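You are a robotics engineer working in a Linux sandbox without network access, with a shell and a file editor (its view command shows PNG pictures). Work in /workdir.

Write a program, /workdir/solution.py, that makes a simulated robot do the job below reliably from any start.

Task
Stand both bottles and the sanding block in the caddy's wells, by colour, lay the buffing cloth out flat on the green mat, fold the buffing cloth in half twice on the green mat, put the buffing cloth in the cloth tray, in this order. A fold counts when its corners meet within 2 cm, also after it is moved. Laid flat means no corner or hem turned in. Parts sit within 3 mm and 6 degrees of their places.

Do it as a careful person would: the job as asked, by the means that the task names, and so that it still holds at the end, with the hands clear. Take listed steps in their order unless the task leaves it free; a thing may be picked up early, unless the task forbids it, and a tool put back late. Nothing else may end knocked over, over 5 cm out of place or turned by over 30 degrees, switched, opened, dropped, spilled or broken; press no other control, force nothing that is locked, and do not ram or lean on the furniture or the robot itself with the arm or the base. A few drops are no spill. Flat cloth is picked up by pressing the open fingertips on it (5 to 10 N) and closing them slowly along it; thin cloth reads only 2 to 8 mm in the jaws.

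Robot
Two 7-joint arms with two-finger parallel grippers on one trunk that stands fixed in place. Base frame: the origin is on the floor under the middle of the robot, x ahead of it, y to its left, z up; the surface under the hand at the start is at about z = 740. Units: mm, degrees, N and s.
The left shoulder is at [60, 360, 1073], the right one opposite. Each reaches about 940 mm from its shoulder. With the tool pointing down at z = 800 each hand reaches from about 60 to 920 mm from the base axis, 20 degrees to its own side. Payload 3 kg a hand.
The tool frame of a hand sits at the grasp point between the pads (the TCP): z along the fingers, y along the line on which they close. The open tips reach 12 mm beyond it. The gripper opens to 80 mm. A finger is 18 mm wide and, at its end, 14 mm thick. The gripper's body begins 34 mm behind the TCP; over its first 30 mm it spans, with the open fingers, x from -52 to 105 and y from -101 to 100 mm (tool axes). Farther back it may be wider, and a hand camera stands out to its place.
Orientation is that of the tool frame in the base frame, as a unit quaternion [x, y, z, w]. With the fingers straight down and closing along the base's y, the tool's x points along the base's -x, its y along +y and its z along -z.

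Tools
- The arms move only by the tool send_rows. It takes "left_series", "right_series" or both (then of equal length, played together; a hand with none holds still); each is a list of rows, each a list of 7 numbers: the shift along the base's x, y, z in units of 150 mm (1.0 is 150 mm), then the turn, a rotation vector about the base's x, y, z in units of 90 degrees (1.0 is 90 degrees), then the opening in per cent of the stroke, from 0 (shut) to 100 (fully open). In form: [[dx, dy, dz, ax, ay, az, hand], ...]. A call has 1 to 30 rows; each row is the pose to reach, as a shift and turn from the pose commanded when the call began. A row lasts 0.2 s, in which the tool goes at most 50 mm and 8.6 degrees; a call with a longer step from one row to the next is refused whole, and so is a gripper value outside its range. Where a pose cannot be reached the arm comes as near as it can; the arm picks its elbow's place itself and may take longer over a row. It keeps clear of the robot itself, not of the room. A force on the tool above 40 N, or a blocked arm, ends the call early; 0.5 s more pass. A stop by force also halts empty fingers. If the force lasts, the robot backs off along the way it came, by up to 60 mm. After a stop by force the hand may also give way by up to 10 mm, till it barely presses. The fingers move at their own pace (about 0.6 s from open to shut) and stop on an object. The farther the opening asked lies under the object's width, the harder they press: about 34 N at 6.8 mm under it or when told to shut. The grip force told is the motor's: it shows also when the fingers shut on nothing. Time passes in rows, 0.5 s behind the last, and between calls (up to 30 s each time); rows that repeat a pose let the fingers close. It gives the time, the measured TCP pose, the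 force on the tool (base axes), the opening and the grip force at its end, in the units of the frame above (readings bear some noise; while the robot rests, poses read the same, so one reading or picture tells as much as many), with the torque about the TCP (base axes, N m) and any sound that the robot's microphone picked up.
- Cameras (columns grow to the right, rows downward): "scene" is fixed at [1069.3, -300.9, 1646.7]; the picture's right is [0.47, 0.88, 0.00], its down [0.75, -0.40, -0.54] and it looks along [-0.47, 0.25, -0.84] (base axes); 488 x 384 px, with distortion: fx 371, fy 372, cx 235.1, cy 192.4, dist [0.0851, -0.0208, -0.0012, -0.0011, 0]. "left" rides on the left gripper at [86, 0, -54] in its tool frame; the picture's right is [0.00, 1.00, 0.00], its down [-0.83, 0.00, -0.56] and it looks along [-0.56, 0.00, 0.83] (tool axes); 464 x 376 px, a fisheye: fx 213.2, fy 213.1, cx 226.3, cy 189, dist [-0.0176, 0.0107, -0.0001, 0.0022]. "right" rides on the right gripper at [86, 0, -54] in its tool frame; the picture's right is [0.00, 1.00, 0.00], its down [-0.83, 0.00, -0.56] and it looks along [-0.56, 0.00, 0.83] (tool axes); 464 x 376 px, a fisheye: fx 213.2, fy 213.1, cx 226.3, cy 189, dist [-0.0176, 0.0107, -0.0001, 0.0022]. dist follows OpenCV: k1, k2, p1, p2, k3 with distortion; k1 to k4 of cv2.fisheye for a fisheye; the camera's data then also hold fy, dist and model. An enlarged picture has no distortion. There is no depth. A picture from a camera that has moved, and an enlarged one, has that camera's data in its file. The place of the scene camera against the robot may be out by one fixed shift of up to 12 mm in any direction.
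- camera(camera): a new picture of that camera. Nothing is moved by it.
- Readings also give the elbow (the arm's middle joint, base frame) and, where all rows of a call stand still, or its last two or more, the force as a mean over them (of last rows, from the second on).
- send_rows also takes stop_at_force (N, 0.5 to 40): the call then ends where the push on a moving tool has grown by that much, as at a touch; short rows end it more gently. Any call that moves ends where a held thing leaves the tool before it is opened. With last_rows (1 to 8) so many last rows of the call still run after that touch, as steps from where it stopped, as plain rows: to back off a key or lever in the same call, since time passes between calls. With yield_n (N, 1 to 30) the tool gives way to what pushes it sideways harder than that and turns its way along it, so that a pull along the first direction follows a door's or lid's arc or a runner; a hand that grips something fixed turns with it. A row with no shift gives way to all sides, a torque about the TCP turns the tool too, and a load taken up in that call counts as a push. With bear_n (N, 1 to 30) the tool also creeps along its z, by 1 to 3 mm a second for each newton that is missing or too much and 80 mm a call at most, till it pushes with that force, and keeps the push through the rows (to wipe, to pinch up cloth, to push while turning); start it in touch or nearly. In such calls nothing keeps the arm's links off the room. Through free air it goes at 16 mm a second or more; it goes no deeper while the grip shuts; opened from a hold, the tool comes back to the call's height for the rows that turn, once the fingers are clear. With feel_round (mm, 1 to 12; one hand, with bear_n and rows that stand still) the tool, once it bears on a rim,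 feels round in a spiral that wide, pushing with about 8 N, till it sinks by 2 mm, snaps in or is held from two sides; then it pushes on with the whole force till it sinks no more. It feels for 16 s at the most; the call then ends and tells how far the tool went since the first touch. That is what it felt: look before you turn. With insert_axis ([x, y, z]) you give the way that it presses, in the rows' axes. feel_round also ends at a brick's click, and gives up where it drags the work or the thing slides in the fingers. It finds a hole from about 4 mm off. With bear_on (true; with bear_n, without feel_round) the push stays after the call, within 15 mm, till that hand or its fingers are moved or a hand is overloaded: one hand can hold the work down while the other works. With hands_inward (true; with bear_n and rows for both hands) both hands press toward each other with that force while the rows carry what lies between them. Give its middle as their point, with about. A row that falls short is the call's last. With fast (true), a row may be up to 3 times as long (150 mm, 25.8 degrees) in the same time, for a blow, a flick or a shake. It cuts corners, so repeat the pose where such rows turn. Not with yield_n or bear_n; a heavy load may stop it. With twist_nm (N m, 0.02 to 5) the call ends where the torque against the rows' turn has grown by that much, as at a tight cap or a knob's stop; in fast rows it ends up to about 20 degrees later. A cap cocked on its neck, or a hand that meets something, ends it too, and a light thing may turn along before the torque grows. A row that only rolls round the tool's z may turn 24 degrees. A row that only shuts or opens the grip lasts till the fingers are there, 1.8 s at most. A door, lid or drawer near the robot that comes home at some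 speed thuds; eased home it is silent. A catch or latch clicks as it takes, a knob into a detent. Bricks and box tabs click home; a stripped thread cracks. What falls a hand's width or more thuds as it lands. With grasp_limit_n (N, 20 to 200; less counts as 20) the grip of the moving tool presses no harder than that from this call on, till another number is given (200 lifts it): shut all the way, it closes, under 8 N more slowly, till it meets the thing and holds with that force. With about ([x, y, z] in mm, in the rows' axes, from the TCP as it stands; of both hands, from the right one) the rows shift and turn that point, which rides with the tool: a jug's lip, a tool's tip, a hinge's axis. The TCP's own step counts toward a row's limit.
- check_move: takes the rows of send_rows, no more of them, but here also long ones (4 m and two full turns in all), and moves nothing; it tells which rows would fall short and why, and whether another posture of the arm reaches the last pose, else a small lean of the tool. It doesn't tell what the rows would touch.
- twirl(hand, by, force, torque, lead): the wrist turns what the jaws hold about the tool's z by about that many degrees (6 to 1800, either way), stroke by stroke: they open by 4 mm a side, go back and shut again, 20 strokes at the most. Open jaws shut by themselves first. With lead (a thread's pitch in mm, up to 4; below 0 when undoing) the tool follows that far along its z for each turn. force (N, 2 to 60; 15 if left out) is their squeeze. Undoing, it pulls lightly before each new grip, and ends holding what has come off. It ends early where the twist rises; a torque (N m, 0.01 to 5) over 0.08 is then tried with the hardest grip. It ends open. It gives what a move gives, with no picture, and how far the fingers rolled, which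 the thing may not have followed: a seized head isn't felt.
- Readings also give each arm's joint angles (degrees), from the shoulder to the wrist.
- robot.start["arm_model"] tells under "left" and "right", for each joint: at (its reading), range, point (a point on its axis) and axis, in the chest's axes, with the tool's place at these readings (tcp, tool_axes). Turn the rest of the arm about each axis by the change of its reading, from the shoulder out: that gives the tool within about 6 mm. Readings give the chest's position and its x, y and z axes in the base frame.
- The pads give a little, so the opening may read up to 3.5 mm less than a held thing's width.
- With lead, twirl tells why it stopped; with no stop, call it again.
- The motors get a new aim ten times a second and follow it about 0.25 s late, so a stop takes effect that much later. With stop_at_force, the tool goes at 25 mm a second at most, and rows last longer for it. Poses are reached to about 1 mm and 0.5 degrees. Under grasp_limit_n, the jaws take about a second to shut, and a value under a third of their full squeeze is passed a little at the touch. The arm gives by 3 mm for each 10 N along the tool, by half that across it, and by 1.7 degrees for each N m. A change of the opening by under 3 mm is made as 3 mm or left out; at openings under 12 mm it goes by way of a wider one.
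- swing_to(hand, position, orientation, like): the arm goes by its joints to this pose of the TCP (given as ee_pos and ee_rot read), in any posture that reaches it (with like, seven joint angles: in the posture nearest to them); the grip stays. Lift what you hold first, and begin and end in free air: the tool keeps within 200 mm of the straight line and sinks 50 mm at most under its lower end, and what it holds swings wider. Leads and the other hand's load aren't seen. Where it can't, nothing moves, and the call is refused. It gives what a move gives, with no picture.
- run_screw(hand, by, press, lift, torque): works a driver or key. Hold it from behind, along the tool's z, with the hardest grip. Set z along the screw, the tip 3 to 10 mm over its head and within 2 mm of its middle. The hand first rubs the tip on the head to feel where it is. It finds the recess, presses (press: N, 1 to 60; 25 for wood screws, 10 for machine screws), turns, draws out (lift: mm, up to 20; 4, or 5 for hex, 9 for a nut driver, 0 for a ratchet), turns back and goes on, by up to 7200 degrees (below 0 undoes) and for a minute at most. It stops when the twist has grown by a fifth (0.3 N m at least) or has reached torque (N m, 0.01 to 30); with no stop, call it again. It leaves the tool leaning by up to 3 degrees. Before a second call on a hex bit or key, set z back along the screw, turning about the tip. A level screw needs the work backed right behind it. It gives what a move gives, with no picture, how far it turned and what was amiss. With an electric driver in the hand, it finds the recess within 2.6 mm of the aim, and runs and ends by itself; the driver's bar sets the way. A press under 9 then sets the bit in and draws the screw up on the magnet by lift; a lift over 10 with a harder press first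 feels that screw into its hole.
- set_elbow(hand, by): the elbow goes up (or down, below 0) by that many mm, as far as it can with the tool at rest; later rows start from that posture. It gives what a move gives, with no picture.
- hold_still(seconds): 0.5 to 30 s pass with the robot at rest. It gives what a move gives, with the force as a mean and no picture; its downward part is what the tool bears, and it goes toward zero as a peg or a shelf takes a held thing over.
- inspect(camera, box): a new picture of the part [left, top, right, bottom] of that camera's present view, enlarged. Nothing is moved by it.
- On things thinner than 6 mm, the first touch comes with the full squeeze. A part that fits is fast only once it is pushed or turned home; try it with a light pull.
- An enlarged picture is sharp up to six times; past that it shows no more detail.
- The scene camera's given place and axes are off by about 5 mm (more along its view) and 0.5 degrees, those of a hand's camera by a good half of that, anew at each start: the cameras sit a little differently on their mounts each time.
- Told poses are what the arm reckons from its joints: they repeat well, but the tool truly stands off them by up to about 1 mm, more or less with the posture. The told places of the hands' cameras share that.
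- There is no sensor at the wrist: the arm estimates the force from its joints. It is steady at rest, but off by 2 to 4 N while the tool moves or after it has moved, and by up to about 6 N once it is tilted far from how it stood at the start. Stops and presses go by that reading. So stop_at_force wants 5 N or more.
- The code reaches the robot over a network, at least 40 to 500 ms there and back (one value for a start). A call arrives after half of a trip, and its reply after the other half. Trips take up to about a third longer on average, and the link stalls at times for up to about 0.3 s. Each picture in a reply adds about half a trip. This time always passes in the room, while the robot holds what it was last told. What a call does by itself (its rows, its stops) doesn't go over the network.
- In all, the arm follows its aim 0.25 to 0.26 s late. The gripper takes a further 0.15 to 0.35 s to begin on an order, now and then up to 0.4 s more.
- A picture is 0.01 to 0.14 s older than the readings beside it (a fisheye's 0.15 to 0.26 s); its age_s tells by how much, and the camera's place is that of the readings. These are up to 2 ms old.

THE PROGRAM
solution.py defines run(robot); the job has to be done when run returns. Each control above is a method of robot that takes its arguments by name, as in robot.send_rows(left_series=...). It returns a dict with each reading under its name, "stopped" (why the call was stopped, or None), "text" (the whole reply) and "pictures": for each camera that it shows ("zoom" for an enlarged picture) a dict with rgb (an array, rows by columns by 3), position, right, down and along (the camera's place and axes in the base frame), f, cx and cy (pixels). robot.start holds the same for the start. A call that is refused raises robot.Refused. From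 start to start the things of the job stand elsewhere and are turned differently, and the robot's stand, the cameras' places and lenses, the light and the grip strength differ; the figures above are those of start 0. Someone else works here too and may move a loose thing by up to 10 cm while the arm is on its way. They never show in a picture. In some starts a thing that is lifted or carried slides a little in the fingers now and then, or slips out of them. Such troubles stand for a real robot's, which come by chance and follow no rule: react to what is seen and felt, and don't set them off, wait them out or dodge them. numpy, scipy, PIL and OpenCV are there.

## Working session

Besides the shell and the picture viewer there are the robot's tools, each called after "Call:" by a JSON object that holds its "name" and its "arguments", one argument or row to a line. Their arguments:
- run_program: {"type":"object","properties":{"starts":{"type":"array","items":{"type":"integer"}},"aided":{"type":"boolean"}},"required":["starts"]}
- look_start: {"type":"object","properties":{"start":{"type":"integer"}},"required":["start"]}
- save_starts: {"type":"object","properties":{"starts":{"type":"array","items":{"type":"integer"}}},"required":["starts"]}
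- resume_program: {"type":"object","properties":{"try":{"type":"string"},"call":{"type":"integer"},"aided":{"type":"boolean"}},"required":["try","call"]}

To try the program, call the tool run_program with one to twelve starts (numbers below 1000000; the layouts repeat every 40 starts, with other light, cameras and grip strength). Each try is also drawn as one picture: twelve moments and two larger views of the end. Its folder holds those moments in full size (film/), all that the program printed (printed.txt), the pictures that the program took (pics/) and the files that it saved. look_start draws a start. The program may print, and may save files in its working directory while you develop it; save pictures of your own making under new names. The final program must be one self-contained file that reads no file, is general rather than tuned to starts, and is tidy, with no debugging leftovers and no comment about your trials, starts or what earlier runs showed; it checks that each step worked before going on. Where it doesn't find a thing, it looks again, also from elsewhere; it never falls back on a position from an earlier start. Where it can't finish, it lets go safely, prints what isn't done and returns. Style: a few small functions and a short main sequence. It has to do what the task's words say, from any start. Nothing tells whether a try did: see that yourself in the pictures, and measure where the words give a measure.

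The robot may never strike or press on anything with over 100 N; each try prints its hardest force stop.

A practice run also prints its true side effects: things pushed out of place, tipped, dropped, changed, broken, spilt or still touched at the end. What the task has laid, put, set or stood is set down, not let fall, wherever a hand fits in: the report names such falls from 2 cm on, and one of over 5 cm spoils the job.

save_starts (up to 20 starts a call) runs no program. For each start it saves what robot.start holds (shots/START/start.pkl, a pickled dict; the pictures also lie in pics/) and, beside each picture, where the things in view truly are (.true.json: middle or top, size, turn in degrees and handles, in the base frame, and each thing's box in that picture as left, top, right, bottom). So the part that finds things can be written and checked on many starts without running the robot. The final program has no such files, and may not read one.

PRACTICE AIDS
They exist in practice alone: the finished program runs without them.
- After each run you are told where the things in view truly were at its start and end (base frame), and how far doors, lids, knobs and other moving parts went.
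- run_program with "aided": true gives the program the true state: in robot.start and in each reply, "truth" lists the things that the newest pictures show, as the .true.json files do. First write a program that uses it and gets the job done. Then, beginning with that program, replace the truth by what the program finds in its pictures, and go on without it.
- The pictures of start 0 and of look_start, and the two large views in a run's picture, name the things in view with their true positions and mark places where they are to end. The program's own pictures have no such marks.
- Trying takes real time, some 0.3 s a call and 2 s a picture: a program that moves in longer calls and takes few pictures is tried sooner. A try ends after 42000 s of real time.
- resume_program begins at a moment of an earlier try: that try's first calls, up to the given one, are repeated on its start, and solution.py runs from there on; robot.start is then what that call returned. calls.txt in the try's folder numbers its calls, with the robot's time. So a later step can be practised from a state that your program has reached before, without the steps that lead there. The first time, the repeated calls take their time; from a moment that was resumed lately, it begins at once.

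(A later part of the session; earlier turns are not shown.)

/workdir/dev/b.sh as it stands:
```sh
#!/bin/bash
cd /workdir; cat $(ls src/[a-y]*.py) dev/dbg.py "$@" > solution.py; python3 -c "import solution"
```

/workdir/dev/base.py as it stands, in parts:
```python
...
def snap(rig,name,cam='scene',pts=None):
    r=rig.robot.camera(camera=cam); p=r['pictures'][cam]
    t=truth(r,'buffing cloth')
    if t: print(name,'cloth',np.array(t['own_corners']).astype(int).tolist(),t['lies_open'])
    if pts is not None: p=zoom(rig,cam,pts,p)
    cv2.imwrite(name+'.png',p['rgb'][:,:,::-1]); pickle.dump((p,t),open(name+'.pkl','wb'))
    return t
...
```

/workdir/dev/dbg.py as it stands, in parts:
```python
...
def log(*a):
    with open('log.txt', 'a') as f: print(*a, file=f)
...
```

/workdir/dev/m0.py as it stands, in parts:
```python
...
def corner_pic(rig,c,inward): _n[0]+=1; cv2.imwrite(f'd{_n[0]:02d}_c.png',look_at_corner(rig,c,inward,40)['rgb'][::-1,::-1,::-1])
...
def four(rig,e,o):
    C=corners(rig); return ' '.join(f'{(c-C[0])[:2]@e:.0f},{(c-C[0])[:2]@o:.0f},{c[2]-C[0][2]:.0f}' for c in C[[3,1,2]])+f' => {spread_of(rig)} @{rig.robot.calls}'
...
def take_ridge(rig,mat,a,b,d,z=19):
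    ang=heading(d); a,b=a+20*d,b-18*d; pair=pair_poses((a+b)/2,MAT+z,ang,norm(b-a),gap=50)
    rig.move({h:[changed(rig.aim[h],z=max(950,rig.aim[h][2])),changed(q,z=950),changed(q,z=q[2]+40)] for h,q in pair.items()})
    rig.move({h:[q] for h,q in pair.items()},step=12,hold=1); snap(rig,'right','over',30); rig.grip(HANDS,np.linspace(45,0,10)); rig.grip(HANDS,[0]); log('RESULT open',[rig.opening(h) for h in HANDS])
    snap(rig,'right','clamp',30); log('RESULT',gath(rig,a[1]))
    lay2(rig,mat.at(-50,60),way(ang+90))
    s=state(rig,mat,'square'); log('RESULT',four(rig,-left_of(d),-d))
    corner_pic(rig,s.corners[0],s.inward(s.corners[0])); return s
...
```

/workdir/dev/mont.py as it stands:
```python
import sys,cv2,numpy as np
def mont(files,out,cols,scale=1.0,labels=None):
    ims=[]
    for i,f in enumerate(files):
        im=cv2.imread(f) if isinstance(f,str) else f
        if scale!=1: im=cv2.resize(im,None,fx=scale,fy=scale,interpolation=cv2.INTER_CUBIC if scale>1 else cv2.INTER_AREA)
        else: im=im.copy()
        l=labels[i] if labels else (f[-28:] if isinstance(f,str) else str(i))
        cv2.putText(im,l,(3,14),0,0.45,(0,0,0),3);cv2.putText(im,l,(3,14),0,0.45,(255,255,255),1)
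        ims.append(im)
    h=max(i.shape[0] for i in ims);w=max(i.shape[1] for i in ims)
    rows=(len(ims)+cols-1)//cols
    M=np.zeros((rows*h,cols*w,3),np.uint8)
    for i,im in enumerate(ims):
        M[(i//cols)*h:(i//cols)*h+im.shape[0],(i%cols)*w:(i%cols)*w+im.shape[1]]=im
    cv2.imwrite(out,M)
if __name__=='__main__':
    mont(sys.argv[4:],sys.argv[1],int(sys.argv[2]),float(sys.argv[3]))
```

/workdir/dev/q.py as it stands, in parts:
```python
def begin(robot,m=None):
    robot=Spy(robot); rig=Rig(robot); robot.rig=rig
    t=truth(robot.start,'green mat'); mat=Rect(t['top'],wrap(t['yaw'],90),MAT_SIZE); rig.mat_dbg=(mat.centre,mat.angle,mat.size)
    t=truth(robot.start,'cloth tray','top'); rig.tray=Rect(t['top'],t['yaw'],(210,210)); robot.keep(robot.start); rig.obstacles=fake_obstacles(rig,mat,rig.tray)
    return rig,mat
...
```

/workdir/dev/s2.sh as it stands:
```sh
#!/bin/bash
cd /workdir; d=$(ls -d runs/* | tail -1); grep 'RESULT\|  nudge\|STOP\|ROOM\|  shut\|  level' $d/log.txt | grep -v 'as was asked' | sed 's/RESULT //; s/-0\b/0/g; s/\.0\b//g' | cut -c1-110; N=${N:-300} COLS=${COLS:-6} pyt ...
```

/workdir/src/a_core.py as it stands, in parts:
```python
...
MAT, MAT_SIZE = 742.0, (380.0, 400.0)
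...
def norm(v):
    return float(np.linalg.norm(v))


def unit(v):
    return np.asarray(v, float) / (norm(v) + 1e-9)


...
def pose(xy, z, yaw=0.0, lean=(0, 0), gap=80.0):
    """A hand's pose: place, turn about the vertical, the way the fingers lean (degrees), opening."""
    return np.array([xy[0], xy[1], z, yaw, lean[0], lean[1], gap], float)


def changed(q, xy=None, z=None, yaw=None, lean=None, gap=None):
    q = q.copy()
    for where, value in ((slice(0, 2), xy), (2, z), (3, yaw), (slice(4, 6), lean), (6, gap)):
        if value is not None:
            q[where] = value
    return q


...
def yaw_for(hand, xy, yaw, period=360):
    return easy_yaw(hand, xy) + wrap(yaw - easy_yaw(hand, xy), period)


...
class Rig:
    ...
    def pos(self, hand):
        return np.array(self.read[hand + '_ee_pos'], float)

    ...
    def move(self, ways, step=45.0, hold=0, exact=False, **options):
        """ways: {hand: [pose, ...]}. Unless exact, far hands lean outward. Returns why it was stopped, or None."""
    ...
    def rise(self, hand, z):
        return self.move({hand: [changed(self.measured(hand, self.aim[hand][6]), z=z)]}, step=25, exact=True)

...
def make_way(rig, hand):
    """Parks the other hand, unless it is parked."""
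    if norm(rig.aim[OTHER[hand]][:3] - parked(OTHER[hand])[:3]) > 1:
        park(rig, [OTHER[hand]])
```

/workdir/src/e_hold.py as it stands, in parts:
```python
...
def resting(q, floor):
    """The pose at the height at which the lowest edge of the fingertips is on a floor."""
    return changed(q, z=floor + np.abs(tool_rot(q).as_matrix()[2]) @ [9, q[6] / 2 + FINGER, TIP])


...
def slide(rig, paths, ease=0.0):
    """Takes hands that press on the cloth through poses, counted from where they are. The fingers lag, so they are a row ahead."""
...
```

```bash
cd /workdir; cat src/b_see.py src/d1_clothsee.py src/d2_stack.py
```

```text
# ---------------------------------------------------------------- cameras

def project(cam, points):
    d = np.atleast_2d(np.asarray(points, float)) - cam['position']
    x, y, z = d @ cam['right'], d @ cam['down'], d @ cam['along']
    k = cam.get('dist')
    if k is not None and cam.get('model') == 'fisheye':
        r = np.hypot(x, y) + 1e-9
        t = np.arctan2(r, z)
        scale = t * np.polyval([k[3], k[2], k[1], k[0], 1], t * t) / r
        a, b = x * scale, y * scale
    else:
        a, b = x / np.maximum(z, 1), y / np.maximum(z, 1)
        if k is not None:
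            r2 = np.minimum(a * a + b * b, 2.0)
            scale = np.polyval([k[4], k[1], k[0], 1], r2)
            a, b = (a * scale + 2 * k[2] * a * b + k[3] * (r2 + 2 * a * a),
                    b * scale + k[2] * (r2 + 2 * b * b) + 2 * k[3] * a * b)
    return np.stack([cam['f'] * a + cam['cx'], cam.get('fy', cam['f']) * b + cam['cy']], 1)


def turned(cam, turn, position):
    return dict(cam, position=position, **{a: turn.apply(np.array(cam[a])) for a in ('right', 'down', 'along')})


def remounted(cam, mount):
    """A hand's camera shifted (mm) and turned (degrees) in the tool's axes."""
    shift, turn = cam['tool'].apply(np.reshape(mount, (2, 3)))
    return turned(cam, Rot.from_rotvec(turn, degrees=True), cam['position'] + shift)


def picture(rig, hand, points=None):
    """A picture of a hand's camera; with points, an enlarged one of the part that holds them."""
    if points is None:
        cam = rig.robot.camera(camera=hand)['pictures'][hand]
    else:
        start = rig.robot.start
        whole = turned(start['pictures'][hand], rig.rot(hand) * Rot.from_quat(start[hand + '_ee_rot']).inv(),
                       rig.pos(hand) + rig.rot(hand).apply(LENS))
        size, uv = np.array(whole['rgb'].shape[1::-1]), project(whole, points)
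        low, high = np.clip(uv.min(0), 0, size - 24), np.clip(uv.max(0) + 1, 24, size)
        box = [int(v) for v in (*low, *np.maximum(high, low + 24))]
        cam = rig.robot.inspect(camera=hand, box=box)['pictures']['zoom']
    return remounted(dict(cam, tool=rig.rot(hand)), rig.mount[hand])


def view_pose(target, distance, yaw, lean=(0, 0), slant=18):
    """A pose from which the hand's camera sees the target at this slant against the fingers."""
    q = pose((0, 0), 0, yaw, lean)
    sight = np.array([-np.sin(np.radians(slant)), 0, np.cos(np.radians(slant))])
    q[:3] = np.asarray(target) - tool_rot(q).apply(LENS + distance * sight)
    return q


def hsv(rgb):
    """Hue in degrees, saturation and value from 0 to 1."""
    return cv2.split(cv2.cvtColor(rgb.astype(np.float32) / 255, cv2.COLOR_RGB2HSV))


class Plan:
    """A picture laid onto a level plane: a square map round a point."""

    def __init__(self, cam, centre, half, z, grain=1.0):
        self.cam, self.grain, self.origin = cam, grain, np.asarray(centre[:2], float) - half
        steps = np.arange(0, 2 * half, grain)
        self.x, self.y = np.meshgrid(self.origin[0] + steps, self.origin[1] + steps)
        self.points = np.stack([self.x.ravel(), self.y.ravel(), np.full(self.x.size, z)], 1)
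        uv = project(cam, self.points).astype(np.float32).reshape(*self.x.shape, 2)
        height, width = cam['rgb'].shape[:2]
        self.seen = (uv[..., 0] >= 0) & (uv[..., 0] <= width - 1) & (uv[..., 1] >= 0) & (uv[..., 1] <= height - 1)
        self.rgb = cv2.remap(cam['rgb'], uv, None, cv2.INTER_LINEAR)

    def place(self, pixels):
        return self.origin + np.asarray(pixels, float).reshape(-1, 2) * self.grain

    def sample(self, image, xy):
        return ndimage.map_coordinates(image, ((np.atleast_2d(xy) - self.origin) / self.grain).T[::-1],
                                       order=1, mode='nearest')


# ---------------------------------------------------------------- finding rigid things

def box_body(length, width, low, high):
    return np.array([[a * length / 2, b * width / 2, z] for a in (-1, 1) for b in (-1, 1) for z in (low, high)])


def round_body(diameter, low, high):
    return np.array([[*way(a) * diameter / 2, z] for a in range(0, 360, 10) for z in (low, high)])


def put(body, place):
    """A body's points at a place: x, y, z and the turn about the vertical."""
    c, s = way(place[3])
    return body @ np.array([[c, s, 0], [-s, c, 0], [0, 0, 1]]) + place[:3]


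def colour_mask(rgb, colour):
    hue, sat, val = hsv(cv2.GaussianBlur(rgb, (0, 0), 0.6))
    if colour == 'dark':
        return (val < 0.16) | ((val < 0.68) & (sat < np.maximum(0.2, 0.75 - 1.2 * val)))
    if colour == 'yellow':      # pale in the light, a deep brown in the shade
        return (hue > np.minimum(16 + 28 * val, 33)) & (hue < 70) & (sat > np.clip(1.5 - hue / 50, 0.35, 0.72)) & (val > 0.1)
    middle, spread, least = {'green': (135, 45, 0.25), 'blue': (215, 25, 0.3), 'red': (354, 17, 0.45)}[colour]
    return (np.abs(wrap(hue - middle)) < spread) & (sat > least) & (val > 0.08)


def find_edges(cam, mask, body, place, reach, count=64):
    """Follows a convex body's silhouette and finds the border of its colour within reach (mm) of it.
    Returns the body's points, and for each the line in the picture that it should fall on, scaled to mm."""
    uv = project(cam, put(body, place))
    hull = cv2.convexHull(uv.astype(np.float32), returnPoints=False)[:, 0]
    hull = np.r_[hull, hull[0]]
    sides = np.diff(uv[hull], axis=0)
    run = np.r_[0, np.cumsum(np.linalg.norm(sides, axis=1))]
    marks = (np.arange(count) + 0.5) * run[-1] / count
    own = np.stack([np.interp(marks, run, c) for c in body[hull].T], 1)
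    normal = sides[np.searchsorted(run, marks) - 1][:, ::-1] * [1, -1]
    normal /= np.linalg.norm(normal, axis=1, keepdims=True)
    scale = norm(put(body, place).mean(0) - cam['position']) / cam['f']
    steps = np.arange(-reach / scale - 2, reach / scale + 2, 0.5)
    between = steps[:-1] + 0.25
    start = project(cam, put(own, place))
    lines = (start[:, None] + steps[:, None] * normal[:, None]).astype(np.float32)
    inside = cv2.remap(mask.astype(np.float32), lines, None, cv2.INTER_LINEAR, borderMode=cv2.BORDER_REPLICATE) > 0.5
    border = inside[:, :-1] & ~inside[:, 1:] & (np.abs(between) <= reach / scale)
    nearest = between[np.where(border, np.abs(between), np.inf).argmin(1)]
    shades = cv2.remap(cam['rgb'].astype(np.float32), lines, None, cv2.INTER_LINEAR)
    weight = ((np.diff(shades, axis=1) ** 2).sum(2) + 1e-6) * (np.abs(between - nearest[:, None]) <= 1.5)
    offset = (normal * start).sum(1) + weight @ between / weight.sum(1)
    found = border.any(1)
    return own[found], scale * normal[found], scale * offset[found]


def fit(views, place, reaches=(12, 6, 3), with_mount=False):
    """Fits bodies that share one place to pictures, if asked together with the camera's mount.
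    views: (camera, mask, body). Returns the place, the share of the silhouettes found there, and the mount."""
    views = [(cam, ndimage.binary_fill_holes(mask), body) for cam, mask, body in views]
    trust = np.array([1e-3, 1e-3, 1e-2, 0.5, 0.5, 0.5, 5, 5, 5])[:9 if with_mount else 3]

    def unpack(x):
        cams = [remounted(cam, x[3:]) if with_mount else cam for cam, _, _ in views]
        return np.asarray(place, float) + [x[0], x[1], 0, x[2]], cams

    def misfit(x):
        at, cams = unpack(x)
        return np.concatenate([(project(cam, put(own, at)) * normal).sum(1) - offset
                               for cam, (own, normal, offset) in zip(cams, edges)])

    x = np.zeros(len(trust))
    for reach in reaches:
        at, cams = unpack(x)
        edges = [find_edges(cam, mask, body, at, reach) for cam, (_, mask, body) in zip(cams, views)]
        x = optimize.least_squares(lambda x: np.r_[trust * x, np.arctan(misfit(x) * 2 / reach) * reach / 2],
                                   x, max_nfev=20).x
    at, cams = unpack(x)
    tolerance = max(1.5, 1.3 * norm(at[:3] - cams[0]['position']) / cams[0]['f'])
    return at, (np.abs(misfit(x)) < tolerance).sum() / (64 * len(views)), x[3:]


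def find_sheet(cams, colour, size, z):
    """A rectangular patch of one colour and about this size, from the camera that is nearest to it."""
    found = []
    for cam in cams:
        plan = Plan(cam, (680, 0), 800, z, 2.5)
        mask = ndimage.binary_opening(colour_mask(plan.rgb, colour), iterations=3)
        for contour in cv2.findContours(mask.astype(np.uint8), cv2.RETR_EXTERNAL, cv2.CHAIN_APPROX_SIMPLE)[0]:
            points = plan.place(contour).astype(np.float32)
            centre, sides, angle = cv2.minAreaRect(points)
            if max(abs(s / size - 1) for s in sides) < 0.14 and cv2.contourArea(points) > 0.6 * size ** 2:
                found.append((norm(centre - cam['position'][:2]), Rect(centre, angle, sides)))
    return min(found, key=lambda f: f[0])[1] if found else None


def survey(rig):
    """Finds the mat and the tray from high above."""
    mat = tray = None
    for x, y in ((520, 330), (610, 240), (450, 390)):
        rig.move({h: [changed(rig.aim[h], z=CLEAR), pose((x, SIDE[h] * y), CLEAR)] for h in HANDS}, hold=1)
        cams = [picture(rig, h) for h in HANDS]
        mat = mat or find_sheet(cams, 'green', 380, MAT)
        tray = tray or find_sheet(cams, 'blue', TRAY_SIZE, TRAY_RIM - 6)
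        if mat and tray:
            return mat, tray
    raise Failed('the tray was not found' if mat else 'the mat was not found')


# ---------------------------------------------------------------- seeing the cloth

def cloth_mask(plan, mat):
    """The largest orange patch of a map; on the mat, all that is not green belongs to it."""
    hue, sat, val = hsv(cv2.GaussianBlur(plan.rgb, (0, 0), 0.7))
    hue = np.where((val > 0.97) & (hue > 30), np.maximum(hue - 14, 30), hue)      # clipped red looks yellower
    orange = np.where((hue > 8) & (hue < 40) & (val > 0.08) & plan.seen, sat - 0.015 * (hue - 30), 0)
    labels, count = ndimage.label(ndimage.binary_closing(ndimage.binary_opening(orange > 0.62, iterations=2), iterations=5))
    if not count:
        return labels > 0
    core = labels == 1 + np.argmax(np.bincount(labels.ravel())[1:])
    inset = mat.inset(plan.points[:, :2]).reshape(hue.shape)
    green = ndimage.binary_opening((hue > 90) & (hue < 190) & (sat > 0.25) & (inset > -12))
    on_mat = np.zeros(hue.shape, np.uint8)
    if green.any():
        cv2.fillConvexPoly(on_mat, cv2.convexHull(cv2.findNonZero(green.astype(np.uint8))), 1)
    on_mat = ndimage.binary_erosion(on_mat, iterations=2) | (inset > 10)
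    pale = on_mat & ((hue < 70) | (hue > 340)) & (val > 0.12) & (sat > 0.12) & plan.seen
    return ndimage.binary_fill_holes(ndimage.binary_dilation(core, iterations=40, mask=pale | (orange > 0.56)))


def outline_of(plan, mask):
    """The mask's border, anticlockwise, a point every millimetre."""
    found = cv2.findContours(mask.astype(np.uint8), cv2.RETR_EXTERNAL, cv2.CHAIN_APPROX_NONE)[0]
    points = ndimage.gaussian_filter1d(plan.place(max(found, key=len)), 1.5, axis=0, mode='wrap')
    if cv2.contourArea(points.astype(np.float32), True) < 0:
        points = points[::-1]
    points = np.vstack([points, points[:1]])
    run = np.r_[0, np.cumsum(np.linalg.norm(np.diff(points, axis=0), axis=1))]
    return np.stack([np.interp(np.arange(0, run[-1]), run, c) for c in points.T], 1)


def fit_line(points):
    middle = points.mean(0)
    direction = np.linalg.svd(points - middle, full_matrices=False)[2][0]
    return middle, direction * np.sign(direction @ (points[-1] - points[0]))


def straight_run(points, slack=3.5):
    """How many of the points, from the first on, lie along one line."""
    count = 25
    while count + 5 < len(points):
        middle, direction = fit_line(points[6:count + 5])
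        if np.abs((points[6:count + 5] - middle) @ left_of(direction)).max() > slack + count / 100:
            break
        count += 5
    return count


class Corner:
    """A convex point of the outline, with the two edges that leave it."""

    def __init__(self, view, index, sharpness):
        ring = np.roll(view.outline, -index, axis=0)
        self.tip, self.sharpness = ring[0], sharpness
        self.sides = (ring, np.roll(ring[::-1], 1, axis=0))
        self.lengths = [straight_run(side[:340]) for side in self.sides]
        self.ways = [fit_line(side[6:min(n, 70)])[1] for side, n in zip(self.sides, self.lengths)]
        self.angle = (heading(self.ways[1]) - heading(self.ways[0])) % 360
        self.inward = unit(self.ways[0] + self.ways[1])
        self.lights = [np.roll(view.light, -index)[::sign] for sign in (1, -1)]
        self.light = [light[8:max(n - 15, 25)].mean() for light, n in zip(self.lights, self.lengths)]
        self.doubt = min(60, 2 * max(0, abs(self.angle - 90) - 6, sharpness - 105) + 600 * max(0, 0.92 - min(self.light)))


class ClothView:
    """The cloth as seen from above."""

    def __init__(self, plan, mat):
        self.plan, self.mask = plan, cloth_mask(plan, mat)
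        self.area = self.mask.sum() * plan.grain ** 2
        if self.area < 3000:
            raise Failed('the cloth is not in view')
        self.centre = np.array([plan.x[self.mask].mean(), plan.y[self.mask].mean()])
        self.outline = outline_of(plan, self.mask)
        self.whole = ndimage.binary_erosion(plan.seen, iterations=8)[self.mask].all()
        ahead, behind = (np.roll(self.outline, n, axis=0) - self.outline for n in (-14, 14))
        chord = ahead - behind
        self.normal = chord[:, ::-1] * [1, -1] / np.linalg.norm(chord, axis=1, keepdims=True)
        value = cv2.GaussianBlur(plan.rgb[..., 1].astype(np.float32), (0, 0), 1.5)
        near, far = (plan.sample(value, self.outline + d * self.normal) for d in (6, 22))
        self.light = np.clip(near / np.maximum(far, 1), 0, 1.02)
        angle = np.degrees(np.arctan2(behind[:, 1], behind[:, 0]) - np.arctan2(ahead[:, 1], ahead[:, 0])) % 360
        sharp = (angle == ndimage.minimum_filter1d(angle, 25, mode='wrap')) & (angle < 145)
        self.corners = [Corner(self, i, angle[i]) for i in np.flatnonzero(sharp)]


class Quad:
    """Four straight sides fitted to an outline; the corners run anticlockwise from the near right one."""

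    def __init__(self, outline):
        box = Rect(*np.array(cv2.minAreaRect(outline.astype(np.float32)), object)[[0, 2, 1]])
        corners = np.array([box.at(*(box.size / 2 * s)) for s in ((-1, -1), (1, -1), (1, 1), (-1, 1))])
        normals, offsets = [], []
        for a, b in zip(corners, np.roll(corners, -1, axis=0)):
            along, across = (outline - (a + b) / 2) @ unit(b - a), (outline - a) @ left_of(unit(b - a))
            near = outline[(np.abs(along) < 0.36 * norm(b - a)) & (across < 35)]
            point, direction = fit_line(near if len(near) > 0.4 * norm(b - a) else np.array([a, b]))
            normals.append(left_of(direction))
            offsets.append(left_of(direction) @ point)
        self.corners = np.array([np.linalg.lstsq([normals[i - 1], normals[i]], [offsets[i - 1], offsets[i]])[0]
                                 for i in range(4)])
        self.outline, self.centre = outline, self.corners.mean(0)
        self.middles = (self.corners + np.roll(self.corners, -1, axis=0)) / 2
        self.spans = sorted(np.linalg.norm(self.middles[:2] - self.middles[2:], axis=1))
        self.blunt = max(np.linalg.norm(outline - c, axis=1).min() for c in self.corners)
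        self.ragged = max(abs(cv2.pointPolygonTest(self.corners.astype(np.float32), p, True)) for p in outline[::3])
        log('  quad', self.corners.round().astype(int).tolist(), np.round(self.spans), round(self.blunt, 1), round(self.ragged, 1))

    def inward(self, xy):
        """The way into the cloth from the corner that is nearest to a point."""
        corners = np.roll(self.corners, -np.linalg.norm(self.corners - xy, axis=1).argmin(), axis=0)
        return unit(unit(corners[1] - corners[0]) + unit(corners[3] - corners[0]))

    def matches(self, short, long, slack):
        return max(*np.abs(np.subtract(self.spans, (short, long))), self.blunt, self.ragged) < slack


def look_down(rig, hand, xy, half, turn=0, height=1.9):
    """An enlarged picture of the bench round a point, taken from above."""
    out = outward(hand, xy)
    for lean in range(-12, 40, 4):
        q = view_pose([*xy, MAT], max(height * half, 320), heading(out) - SIDE[hand] * turn, (lean + turn / 5) * out)
        if stretch(hand, q) < ARM_SPAN:
            break
    make_way(rig, hand)
    rig.move({hand: [changed(rig.aim[hand], z=max(rig.aim[hand][2], 950)), q]}, hold=1)
    rig.settle(hand)
    return picture(rig, hand, put(box_body(2 * half, 2 * half, 0, 0), [*xy, MAT, q[3]]))


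def measure_mat(rig, hand, mat):
    """Views the mat from three sides, which also tells how the camera sits on the hand."""
    cams = [look_down(rig, hand, mat.centre, 260, *view) for view in ((150, 1.7), (75, 1.3), (0, 1.9))]
    views = [(cam, colour_mask(cam['rgb'], 'green'), box_body(*MAT_SIZE, 0, MAT - BENCH)) for cam in cams]
    place, share, mount = fit(views, [*mat.centre, BENCH, mat.angle], (16, 8, 4, 2), with_mount=True)
    log('mat', hand, place.round(1).tolist(), round(share, 2), mount.round(2).tolist())
    if share < 0.5:
        return mat
    rig.mount[hand] += mount
    return Rect(place, place[3], MAT_SIZE)


def see_cloth(rig, mat, xy, half=235):
    return ClothView(Plan(look_down(rig, nearer_hand(xy), xy, half), xy, half + 40, MAT + 2), mat)


def find_cloth(rig, mat, tray):
    """A view of the whole cloth; it is looked for on the mat first, then round it."""
    for xy in (mat.at(-30, 0), tray.centre, mat.at(-230, 0), 2 * mat.centre - tray.centre, mat.at(150, 0)):
        try:
            view = see_cloth(rig, mat, xy)
            return view if view.whole else see_cloth(rig, mat, view.centre, 270)
        except Failed:
            continue
    raise Failed('the cloth was not found')


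# ---------------------------------------------------------------- seeing the layers at a corner

def hem_map(cam, corner, inward, floor):
    """A map of a corner with its tip toward the last row: the places, and how much each looks like a hem,
    which is a step from lit cloth down into shade."""
    across, along = np.meshgrid(np.arange(-55, 55, 0.5), np.arange(85, -30, -0.5))
    places = corner + across[..., None] * left_of(inward) + along[..., None] * inward
    uv = project(cam, np.c_[places.reshape(-1, 2), np.full(along.size, floor)]).astype(np.float32).reshape(places.shape)
    red, green, blue = cv2.split(cv2.remap(cam['rgb'].astype(np.float32), uv, None, cv2.INTER_LINEAR, borderMode=cv2.BORDER_REPLICATE))
    light = np.log(0.6 * red + 0.4 * green + 12)
    light -= cv2.GaussianBlur(light, (0, 0), 4) / 2
    down, aside = (ndimage.gaussian_filter(light, 0.8, order) for order in ((1, 0), (0, 1)))
    cloth = ndimage.maximum_filter1d((red > 1.22 * green) & (red > 1.5 * blue), 7, axis=0)
    return places, np.clip(np.hypot(1.4 * down, aside) / 0.04 - 0.3, 0, 1) * (cloth & (down < 0.3 * np.abs(aside)))


def follow_hems(gain):
    """For each cell, the score of the best path that slopes down to it from the first column, and its last step."""
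    steps = np.arange(-2, 7)[:, None]
    cost = np.where(steps < 1, 0.28, 0.02) * (steps - 1) ** 2
    scores, taken = [np.zeros(len(gain))], []
    for column in gain.T:
        options = np.pad(scores[-1], 6)[np.arange(len(gain)) + 6 - steps] - 0.03 * cost
        scores.append(0.03 * column + 0.97 * options.max(0))
        taken.append(steps[options.argmax(0), 0])
    return np.array(scores[1:]).T, np.array(taken).T


def trace_corner(gain):
    """The two hems that best meet in a corner: their score, the corner's cell, and their row in each column."""
    left, right = follow_hems(gain), [m[:, ::-1] for m in follow_hems(gain[:, ::-1])]
    score = np.sqrt(left[0].clip(0) * right[0].clip(0))
    cell = np.unravel_index(score.argmax(), score.shape)
    rows = np.full(gain.shape[1], cell[0])
    for (_, taken), onward, end in ((left, -1, 0), (right, 1, len(rows) - 1)):
        for k in range(cell[1], end, onward):
            rows[k + onward] = np.clip(rows[k] - taken[rows[k], k], 0, len(gain) - 1)
    tip = ndimage.gaussian_filter1d(rows * 1.0, 2).argmax()
    return score[cell], (rows[tip], tip), rows


def peel(cam, corner, inward, floor):
    """The scores and the seeming places of the corners of the three highest layers in a picture."""
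    places, hems = hem_map(cam, corner, inward, floor)
    rows, covered = np.arange(len(hems))[:, None], 0
    for _ in range(3):
        passed = ndimage.shift(np.cumsum(np.clip(2 * hems - 0.6, 0, 1), axis=0), (5, 0), order=0)
        score, cell, path = trace_corner(np.maximum(hems * (0.6 + 0.4 * np.exp(-passed / 1.5)), covered))
        yield score, np.array([*places[cell], floor])
        hems = hems * np.maximum.accumulate((rows > path + 12) | ((rows >= path) & (hems < 0.3)), axis=0)
        covered = 0.45 * (np.abs(rows - path) <= 2)


def look_at_corner(rig, corner, inward, slant):
    """An enlarged picture of a corner of the folded cloth from outside it, at a slant that shows its layers."""
    hand, xy = nearer_hand(corner), corner + 30 * inward
    q = view_pose([*xy, MAT], 320, yaw_for(hand, xy, heading(inward)), slant=slant)
    make_way(rig, hand)
    rig.move({hand: [changed(rig.aim[hand], z=max(rig.aim[hand][2], 930)), changed(q, z=max(q[2], 930)), q]}, hold=1)
    return picture(rig, hand, put(box_body(120, 120, 0, 20), [*xy, MAT, heading(inward) + 45]))


class Stack:
    """The corners of the two highest layers at a corner of the folded cloth, and the outermost tip below them.
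    Two pictures tell how high each one is."""

    def __init__(self, rig, corner, inward, floor):
        cams = [look_at_corner(rig, corner, inward, slant) for slant in (30, 48)]
        found = []
        for layer in zip(*(peel(cam, corner, inward, floor) for cam in cams)):
            scores, tips = map(np.array, zip(*layer))
            rays = np.array([(cam['position'] - tip) / (cam['position'][2] - floor) for cam, tip in zip(cams, tips)])
            parallax = rays[1] - rays[0]
            height = np.clip(((tips[0] - tips[1]) @ parallax + 0.3) / (parallax @ parallax + 0.05), 1, 30)
            tips += height * rays
            found.append((scores[1] - 0.04 * max(0, norm(tips[0] - tips[1]) - 3), tips.mean(0)))
        (self.sure, self.top), self.below = found[0], [tip for score, tip in found[1:] if score > 0.72]
        dbg_stack(rig, cams, corner, inward, floor, found)
```

```bash
cd /workdir; cat src/f_spread.py; cat dev/ed.py dev/vz.py; ls runs | tail -5
```

```text
# ---------------------------------------------------------------- spreading the cloth

TIP_GAP = 56.0          # opening for a pinch at a point of the outline
HEM_GAP, HEM_DEPTH = 38.0, 1.3      # scoop at a hem
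END = 16                # from a corner to the middle of a scoop, along the hem
SPARE = 42              # the same for a whole hem: a grip would leave the corners curled
WIDTH = CLOTH - 2 * SPARE


class Hem:
    """A straight stretch of the outline that begins at a corner, with the two points at which it would be lifted.
    The side runs anticlockwise if sense is 1."""

    def __init__(self, side, sense, length, whole, cost):
        self.holds = a, b = side[[SPARE, length - SPARE] if whole else [END, length - (END if length > 110 else 8)]]
        self.tip, self.whole, self.cost, self.spots = side[0], whole, cost, None
        self.middle, self.width, self.inward = (a + b) / 2, norm(b - a), sense * left_of(unit(b - a))
        self.angle = 90 + wrap(heading(b - a) - 90, 180)
        self.facing = np.sign(-self.inward @ left_of(way(self.angle)))


def likely_hems(view, quad):
    """The sides of a cloth that is nearly open; else the straight edges that cast little shadow, unlike folds."""
    if quad.matches(CLOTH - 6, CLOTH - 6, 32):
        for i in range(4):
            a, b = quad.corners[i - 1], quad.corners[i]
            length = int(norm(b - a))
            side = view.outline[np.linalg.norm(np.linspace(a, b, length)[:, None] - view.outline, axis=2).argmin(1)]
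            yield Hem(side, 1, length, True, 60 + 2 * (CLOTH - length + norm(side[0] - a) + norm(side[-1] - b)))
    for corner, k in itertools.product(view.corners, (0, 1)):
        side = corner.sides[k]
        far = min(view.corners, key=lambda c: norm(c.tip - side[:int(CLOTH)][-1]))
        span = norm(far.tip - corner.tip)
        bulge = np.abs((side[:int(span) + 1] - corner.tip) @ left_of(unit(far.tip - corner.tip))).max()
        whole = CLOTH - 24 < span < CLOTH + 12 and bulge < 16
        length = int(span) if whole else min(corner.lengths[k], int(CLOTH))
        light = corner.lights[k][8:max(length - 15, 25)].mean()
        if length >= 100 and light > 0.885 and (corner.doubt < 60 or length > 200):
            cost = 0.6 * (CLOTH - length) + 1500 * max(0, 0.95 - light) + corner.doubt + (far.doubt if whole else 80)
            yield Hem(side, 1 - 2 * k, length, whole, cost)


def step_cost(mat, points):
    """What it costs to have fingertips slide where they could catch the mat's edge."""
    return np.interp(mat.inset(points), (-60, -42, 12, 28), (0, 40, 40, 0)).sum()


def hem_grasp(mat, obstacles, middle, inward, width):
    """The cost and the poses, if there are any, of a scoop with both hands at a hem; they tilt along it where that helps."""
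    angle, best = 90 + wrap(heading(inward), 180), (200, None)
    for tilt in (0, 7, -7, 16, -16, 26, -26):
        if best[0] > 25 + abs(tilt):
            spots = pair_poses(middle + (HEM_GAP - SHY) * inward, MAT + 15, angle, width, tilt * way(angle))
            cost = max(strain({h: scooping(q, inward, HEM_DEPTH, gap) for h, q in spots.items()}, obstacles, True)
                       for gap in (HEM_GAP, 0))
            best = (cost + abs(tilt), spots) if cost < min(130, best[0] - abs(tilt)) else best
    return best[0] + step_cost(mat, [middle + s * width / 2 * way(angle) for s in (1, -1)]), best[1]


def hem_options(mat, view, obstacles):
    for hem in likely_hems(view, Quad(view.outline)):
        cost, hem.spots = hem_grasp(mat, obstacles, hem.middle, hem.inward, hem.width)
        if hem.spots:
            yield cost + hem.cost, hem


def trail_stations(centre, lead, angle, drag, width):
    """Lays a cloth that hangs by its hem, from the lower edge on. Dragging that edge unrolls what is tucked under it."""
    return [pair_poses(centre + run * lead, MAT + z, angle, width) for run, z in
            ((-150 - drag, 320), (-150 - drag, 285), (-125 - drag, 255), (112, 22))]


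def overhang(mat, centre, angle, size):
    """How far a rectangle of cloth would stick out over the mat's edge; below zero it lies within."""
    return -mat.inset(put(box_body(*size, 0, 0), [*centre, 0, angle])[:, :2]).min()


def easiest_lay(lays, width, obstacles):
    return min(((cost + sum(strain(s, obstacles) for s in trail_stations(*lay, width)[::3]), lay) for cost, lay in lays), key=first)


def next_hem_cost(mat, obstacles, centre, out):
    """How hard it would be to take the hem on one side of a cloth that lies open round a point."""
    aside = np.abs(mat.local(put(box_body(CLOTH, CLOTH, 0, 0), [*centre, 0, heading(out)])[:, :2])[:, 1]).max()
    return (1.5 * hem_grasp(mat, obstacles, centre + (HALF + 10) * out, -out, WIDTH)[0] + max(0, aside - 200)
            + 0.1 * norm(centre - mat.centre))


def square_lays(mat, hem):
    """Ways to lay the cloth out on the mat by a whole hem, the same side up."""
    for angle, u, v, drag in itertools.product(mat.angle + np.arange(30, 151, 15), (0, -15, -30), (-35, 0, 35), (10, 35, 70)):
        if 40 < angle < 140:
            cost = np.interp(overhang(mat, mat.at(u, v), angle, (CLOTH, CLOTH)), (-40, -10, 10, 100), (0, 25, 130, 300))
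            yield cost + 0.5 * (70 - drag), (mat.at(u, v), hem.facing * left_of(way(angle)), angle, drag)


def turning_lays(mat, obstacles):
    """Ways to lay the cloth by a whole hem so that the opposite hem can be taken next."""
    for angle, u, v in itertools.product(mat.angle + np.array([75, 90, 105]), (0, -15, -110, -140), (-50, -25, 0, 25, 50)):
        yield next_hem_cost(mat, obstacles, mat.at(u, v), way(angle + 90)), (mat.at(u, v), way(angle - 90), angle, 70)


def slanting_lays(mat, obstacles, hem):
    """Ways to lay the cloth by part of a hem so that the held corner's other hem, which hangs straight, can be taken next."""
    for angle, u, v in itertools.product((38, 52, 128, 142), (0, -50, -100, -140), (-40, 0, 40)):
        out = way(angle) * np.sign((hem.holds[0] - hem.middle) @ way(hem.angle))
        cost = next_hem_cost(mat, obstacles, mat.at(u, v), out)
        for side in (1, -1):
            yield cost + 40 * (side != hem.facing), (mat.at(u, v) + (HALF - norm(hem.tip - hem.middle)) * out, side * left_of(way(angle)), angle, 25)


def trail_by_hem(rig, hem, centre, lead, angle, drag):
    """Scoops up a hem at two points, lifts the cloth clear and lays it down again."""
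    lift = [pair_poses(hem.middle + 60 * hem.inward, MAT + 150, hem.angle, hem.width),
            *swing(hem.middle + 90 * hem.inward, hem.angle, centre - (150 + drag) * lead, angle, MAT + 320, hem.width)]
    return (scoop_old(rig, hem.spots, hem.inward, HEM_DEPTH, HEM_GAP) and carry(rig, lift, step=35, hold=5)
            and carry(rig, trail_stations(centre, lead, angle, drag, hem.width)[1:]))


def lane_cost(mat, obstacles, centre, angle):
    """How hard it would be to take the hems that may show once the cloth is drawn out along a line."""
    cost = 2 * max(0, np.abs(mat.local([centre + s * 200 * way(angle) for s in (1, -1)])[:, 1]).max() - 185)
    cost += 4 * max(0, 125 - np.linalg.norm(obstacles - [*(centre + 180 * way(angle)), MAT + 90], axis=1).min())
    for side, (run, slant, length, chance) in itertools.product((1, -1), ((-190, 45, 130, 0.4), (190, 165, CLOTH, 0.2))):
        along = way(angle + side * slant)
        middle = centre + run * way(angle) + length / 2 * along
        cost += chance * hem_grasp(mat, obstacles, middle, side * np.sign(run) * left_of(along), min(length - 2 * END, WIDTH))[0]
    return cost + 0.1 * norm(centre - mat.centre)


def tip_options(mat, view, obstacles, lane, variant):
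    """Ways to lift the cloth by one point of its outline and to draw it along a lane, so that its farthest corner
    trails behind. The variants differ in how it is pinched and how it is turned as it hangs."""
    lead = way(lane[1])
    start = lane[0] - 210 * lead
    for c, hand, flip in itertools.product(view.corners, HANDS, (0, 180)):
        turn = flip + 90 * (variant % 2)
        xy = c.tip + (np.clip(20 / np.tan(np.radians(c.sharpness / 2)), 20, 35) if variant % 2 else 22) * c.inward
        yaw = yaw_for(hand, xy, heading(c.inward) + turn)
        cost, spot = min(((awkwardness(hand, q, obstacles) + norm(q[4:6]), q) for q in
                          (resting(pose(xy, 0, yaw, tilt * way(yaw), TIP_GAP), MAT) for tilt in (0, 20, -20))), key=first)
        top = pose(start, MAT + 440, yaw_for(hand, lane[0], heading(-lead) + turn + 55 * (variant // 2 % 3)), gap=0)
        path = [changed(spot, xy=xy + 60 * c.inward, z=MAT + 260, gap=0), top, changed(top, z=top[2] - 45),
                changed(top, xy=start + 50 * lead, z=top[2] - 85), changed(top, xy=start + 390 * lead, z=MAT + 35)]
        cost += sum(strain({hand: q}, obstacles) + max(0, -SIDE[hand] * q[1] - 100) for q in path[1::3]) + step_cost(mat, [xy])
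        yield cost - norm(c.tip - view.centre) + max(0, c.sharpness - 90) - 300 * np.mean(c.light), (hand, spot, path)


def trail_by_tip(rig, hand, spot, path):
    stations = [{hand: q} for q in path]
    return pinch(rig, {hand: spot}, 10) and carry(rig, stations[:2], step=45, hold=5) and carry(rig, stations[2:])


def lies_flat(mat, view):
    return Quad(view.outline).matches(CLOTH, CLOTH, 14) and np.mean(mat.inset(view.plan.points[view.mask.ravel(), :2]) > 0) > 0.965


def smooth_out(rig, mat, tray, view, held):
    """Smooths a cloth that is nearly flat where it was held, then at blunt corners. Returns a new view of it."""
    for stage in ('holds', 'corners'):
        quad, flaws = Quad(view.outline), []
        if not quad.matches(CLOTH - 6, CLOTH - 6, 32):
            break
        if stage == 'holds' and len(held) == 2:
            middle = min(quad.middles, key=lambda m: norm(m - np.mean(held, 0)))
            inward = unit(quad.centre - middle)
            flaws = [(middle + end * (HALF - 34) * left_of(inward), inward) for end in (1, -1)]
        if stage == 'corners':
            flaws = [(c, unit(quad.centre - c)) for c in quad.corners if np.linalg.norm(view.outline - c, axis=1).min() > 8]
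        for edge, inward in flaws:
            smooth(rig, edge, inward, HEM_DEPTH)
        if flaws:
            view = find_cloth(rig, mat, tray)
            dbg(rig, 'top' + stage[0], view)
    return view


def spread_cloth(rig, mat, tray, corner=None):
    """Lifts and lays the cloth till it lies flat on the mat. A folded cloth is first taken at its open corner.
    Returns its sides."""
    obstacles = rig.obstacles
    lanes = sorted(((mat.at(u, v), mat.angle + turn) for u in (0, -60, -120, -170) for v in (-50, 0, 50)
                    for turn in range(-90, 91, 30)), key=lambda lane: lane_cost(mat, obstacles, *lane))
    missed, held, by_tip, by_hem, by_whole = [], [], 0, 0 if corner is None else 9, 0

    def penalty(xy):
        return 170 * sum(norm(xy[:2] - m[:2]) < 45 for m in missed) + (0 if corner is None or by_tip else 9 * norm(xy[:2] - corner))

    for attempt in range(45):
        view = find_cloth(rig, mat, tray)
        dbg(rig, 'top', view)
        view = smooth_out(rig, mat, tray, view, held)
        if lies_flat(mat, view):
            return Quad(view.outline)
        cost, hem = min(((c + penalty(h.middle), h) for c, h in hem_options(mat, view, obstacles)), key=first, default=(np.inf, None))
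        by_hem += 1
        if cost > 330 + 5 * attempt or by_hem > (8 if view.area > 0.8 * CLOTH ** 2 else 3):
            lane = lanes[by_tip % 3]
            hand, spot, path = min(tip_options(mat, view, obstacles, lane, by_tip), key=lambda o: o[0] + penalty(o[1][1]))[1]
            log('  -> tip', '.', mat.local(lane[0]).round(), round(lane[1] - mat.angle))
            done, place, by_tip, by_hem, by_whole = trail_by_tip(rig, hand, spot, path), spot, by_tip + 1, 0, 0
        else:
            by_whole = (by_whole + 1) % 4 if hem.whole else 0
            lays = turning_lays(mat, obstacles) if by_whole else slanting_lays(mat, obstacles, hem)
            if by_whole % 2:
                lays = itertools.chain(square_lays(mat, hem), ((c + (600 if hem.facing > 0 else 80), lay) for c, lay in lays))
            c2, lay = easiest_lay(lays, hem.width, obstacles)
            log('  ->', ('slant', 'SQUARE', 'turn', 'SQUARE')[by_whole], f'{cost:.0f}w{hem.width:.0f}', hem.middle.round(), round(hem.angle), round(c2), mat.local(lay[0]).round(), round(heading(lay[1])), round(lay[2]), lay[3])
            done, place = trail_by_hem(rig, hem, *lay), hem.middle
        held = [rig.pos(h)[:2] for h in HANDS if rig.aim[h][6] < 1]
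        if done:
            let_go(rig, [h for h in HANDS if rig.aim[h][6] < 1])
        missed = (held if by_hem == 0 and by_tip % 4 != 1 else []) if done else missed + [place]
        put_down(rig, mat)
    raise Failed('the cloth does not lie flat')
import re
def sub(f,a,b,n=1):
    f='src/'+f+'.py' if '/' not in f else f
    s=open(f).read(); assert a in s,(f,a); open(f,'w').write(s.replace(a,b,n))
def fn(f,name,new):
    """replace a top-level def/class by new text"""
    f='src/'+f+'.py' if '/' not in f else f
    s=open(f).read(); m=re.search(rf'^(def|class) {name}\b.*?(?=^\S(?<![\)\]])|\Z)',s[:],re.S|re.M)
    a=m.start(); m2=re.search(r'^\S',s[s.index('\n',a):],re.M); b=s.index('\n',a)+m2.start() if m2 else len(s)
    new=new.strip('\n'); open(f,'w').write(s[:a]+(new+('\n\n\n' if m2 else '\n') if new else '')+s[b:])
import sys,pickle,glob,os;sys.path.insert(0,'dev')
from mont import mont
for _f in 'a_core b_see d1_clothsee'.split(): exec(open(f'src/{_f}.py').read())
ims=[];L=[];H=int(os.environ.get('HALF',185));N=int(os.environ.get('N',480))
for f in sys.argv[1:]:
    if f.endswith('png'):
        im=cv2.imread(f); ims.append(cv2.resize(im,None,fx=N/max(im.shape),fy=N/max(im.shape))); L.append(f[14:-4]); continue
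    cam,t,c,m=pickle.load(open(f,'rb'))[:4]
    v=ClothView(Plan(cam,c,260,744),Rect(*m)); p=Plan(cam,v.centre,H,744,2*H/N)
    g=p.rgb[:,:,1].astype(float); mk=cloth_mask(p,Rect(*m)); med=np.median(g[mk]); im=p.rgb[:,:,::-1].copy()
    e=np.clip((cv2.GaussianBlur(g,(0,0),1)/med-1)*330+150,0,255).astype(np.uint8); im[mk]=e[mk][:,None]
    for k in (t['own_corners'] if t else []):
        k=np.array(k); kk=cam['position']+(k-cam['position'])*(744-cam['position'][2])/(k[2]-cam['position'][2])
        o=tuple(((kk[:2]-p.origin)/p.grain).astype(int).tolist()); cv2.circle(im,o,3,(255,0,255),1); cv2.putText(im,f'{k[2]-743:.0f}',(o[0]+6,o[1]+4),0,0.4,(0,0,255),1)
    ims.append(im); L.append(f[5:8]+f[14:-4])
mont(ims,'dev/m1.png',int(os.environ.get('COLS',4)),1,L)
136_start0
137_start0
138_start0
139_start0
140_start0
```

```bash
cd /workdir; grep RESULT runs/135_start0/log.txt | cut -c1-150; grep RESULT runs/136_start0/log.txt | cut -c1-150;  grep RESULT runs/138_start0/log.txt | cut -c1-150
cat > dev/m2.py <<'E'
def run(robot):
    rig,mat=begin(robot); rig.side=1
    a,b,d=np.array([443+28,-15.5]),np.array([591+28,-15.5]),np.array([1.,0])
    take_ridge(rig,mat,a,b,d,19)
E
dev/b.sh dev/q.py dev/m0.py dev/m2.py
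```

```text
RESULT low 14,15 top 25,27 dx 5,6 @39
RESULT low 14,15 top 13,15 dx 3,2 @55
RESULT open [4.4, 3.6]
RESULT hang [[517.0, -157.0, 753.0], [509.0, -154.0, 773.0], [515.0, -136.0, 771.0], [517.0, -138.0, 755.0]]
RESULT 3,-9,-8 -21,13,-7 -4,-0,-8 => (33, 33) @70
RESULT open [3.4, 3.6]
RESULT low 20,17 top 28,28 dx -6,1 @9
RESULT hang [[517.0, -144.0, 753.0], [509.0, -143.0, 772.0], [504.0, -134.0, 769.0], [513.0, -133.0, 754.0]]
RESULT laid -5,-8,-2 -13,10,-3 -21,3,-3 => (21, 21) @15
RESULT 4,0,-5 -23,15,-8 1,5,-8 => (31, 31) @21
RESULT low 12,13 top 24,27 dx 4,1 @40
RESULT low 15,15 top 25,27 dx 3,1 @53
RESULT open [2.9, 3.0]
RESULT low 13,15 top 28,28 dx 2,1 @59
RESULT hang [[506.0, -163.0, 749.0], [509.0, -162.0, 768.0], [507.0, -132.0, 767.0], [504.0, -142.0, 750.0]]
RESULT laid -6,-3,-2 -16,2,2 -20,-4,-2 => (20, 20) @63
RESULT -4,2,-2 -15,5,2 -17,4,-2 => (17, 18) @69
RESULT -4,12,-6 -23,10,-2 -12,17,-7 => (25, 25) @87
```

Call:
{"name": "resume_program", "arguments": {
  "try": "135_start0",
  "call": 166,
  "aided": true
}}

```text
start 0: the program ran to its end; ended at 449 s after 21 calls; force stops 0; side effects: none; picture: runs/141_start0/film.png
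truly, at the start (base frame, mm): polish bottle middle [852.0, -316.0, 790.0], turned -155.0 degrees; sealant bottle middle [525.0, -319.0, 786.0], turned 58.0 degrees; sanding block middle [676.0, -437.0, 763.0], turned -91.0 degrees; buffing cloth middle [568.0, 45.0, 763.0], its own corners [[608.0, -19.0, 743.0], [663.0, 52.0, 767.0], [519.0, 28.0, 743.0], [504.0, -41.0, 753.0]], 22% lying open; green mat top [609.0, -15.0, 742.0], turned 90.0 degrees; cloth tray top [691.0, 353.0, 744.0], turned 73.0 degrees; polishing caddy middle [680.0, -285.0, 754.0], turned -180.0 degrees; red plug middle [583.0, -530.0, 746.0], turned 90.0 degrees; right lamp cluster middle [485.0, -601.0, 804.0], turned 90.0 degrees; red plug middle [583.0, -580.0, 746.0], turned 90.0 degrees; red test lead middle [702.0, -555.0, 742.0]; cloth tray middle [691.0, 353.0, 752.0], turned 73.0 degrees; blue plug middle [583.0, -630.0, 746.0], turned 90.0 degrees; blue plug middle [583.0, -680.0, 746.0], turned 90.0 degrees
truly, at the end (base frame, mm): polish bottle middle [852.0, -316.0, 790.0], turned -155.0 degrees; sealant bottle middle [525.0, -319.0, 786.0], turned 58.0 degrees; sanding block middle [676.0, -437.0, 763.0], turned -91.0 degrees; buffing cloth middle [556.0, -30.0, 750.0], its own corners [[495.0, -116.0, 745.0], [489.0, -102.0, 744.0], [491.0, -90.0, 743.0], [503.0, -111.0, 743.0]], 26% lying open; green mat top [609.0, -15.0, 742.0], turned 90.0 degrees; cloth tray top [691.0, 353.0, 744.0], turned 73.0 degrees; polishing caddy middle [680.0, -285.0, 754.0], turned -180.0 degrees; red plug middle [583.0, -530.0, 746.0], turned 90.0 degrees; right lamp cluster middle [485.0, -601.0, 804.0], turned 90.0 degrees
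```

```bash
cd /workdir; COLS=3 N=380 dev/s2.sh
```

```text
open [5.1, 3.6]
low 14,16 top 26,28 dx 1,-2 @9
hang [[496, -160, 754], [493, -160, 773], [490, -139, 770], [497, -145, 753]]
laid -5,-8,-1 -14,6,1 -25,5,-1 => (25, 26) @13
-5,-8,-2 -14,6,-1 -26,4,-2 => (26, 26) @19
```

View /workdir/dev/m1.png

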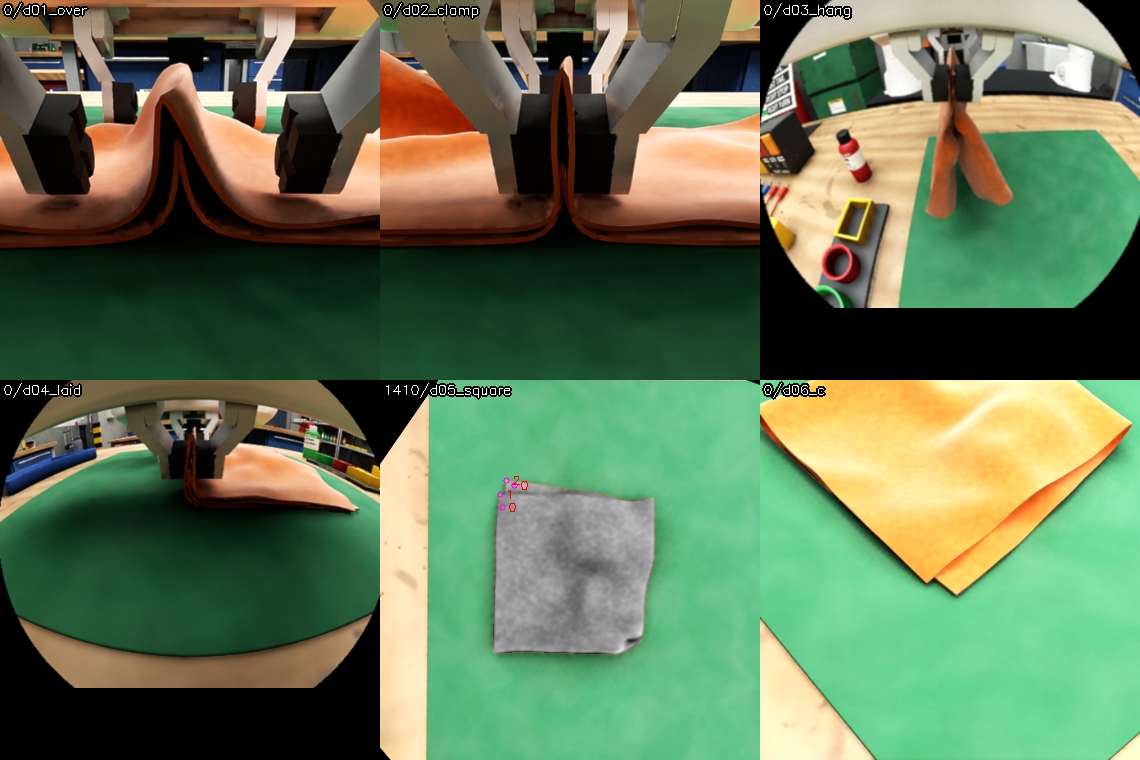

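```bash
cd /workdir; cat >> dev/m0.py <<'E'
def push(rig,hand,xy,shift,yaw,depth=0,press=-1):
    q=resting(pose(xy,0,yaw_for(hand,xy,yaw,180),gap=0),MAT+depth); make_way(rig,hand)
    rig.move({hand:[changed(rig.aim[hand],z=max(rig.aim[hand][2],900)),changed(q,z=900)]}); rig.move({hand:[changed(q,z=q[2]+30),changed(q,z=q[2]+6)]},step=30,hold=1,exact=True)
    rig.move({hand:[changed(q,z=q[2]-2)]},step=0.9,exact=True,stop_at_force=5); log('RESULT push',round(rig.pos(hand)[2]-q[2],1),rig.read[hand+'_ft_force'])
    slide(rig,{hand:[changed(q,xy=xy+t*shift) for t in np.linspace(0,1,4+int(norm(shift)/3))]},press); log('RESULT end',rig.read[hand+'_ft_force']); snap(rig,hand,'pushed',45); log('RESULT',four(rig,*rig.eo))
    rig.rise(hand,MAT+80)
E
cat > dev/m2.py <<'E'
def run(robot):
    rig,mat=begin(robot); rig.side=1; e,o=rig.eo=np.array([0,-1.]),np.array([-1.,0]); c=np.array([495.,-116])
    push(rig,'right',c-28*o+(13+6)*e,-(6+15)*e,0,press=0)
    corner_pic(rig,c,unit(-e-o)); log('RESULT',four(rig,e,o))
E
dev/b.sh dev/q.py dev/m0.py dev/m2.py
```

```text
(no output)
```

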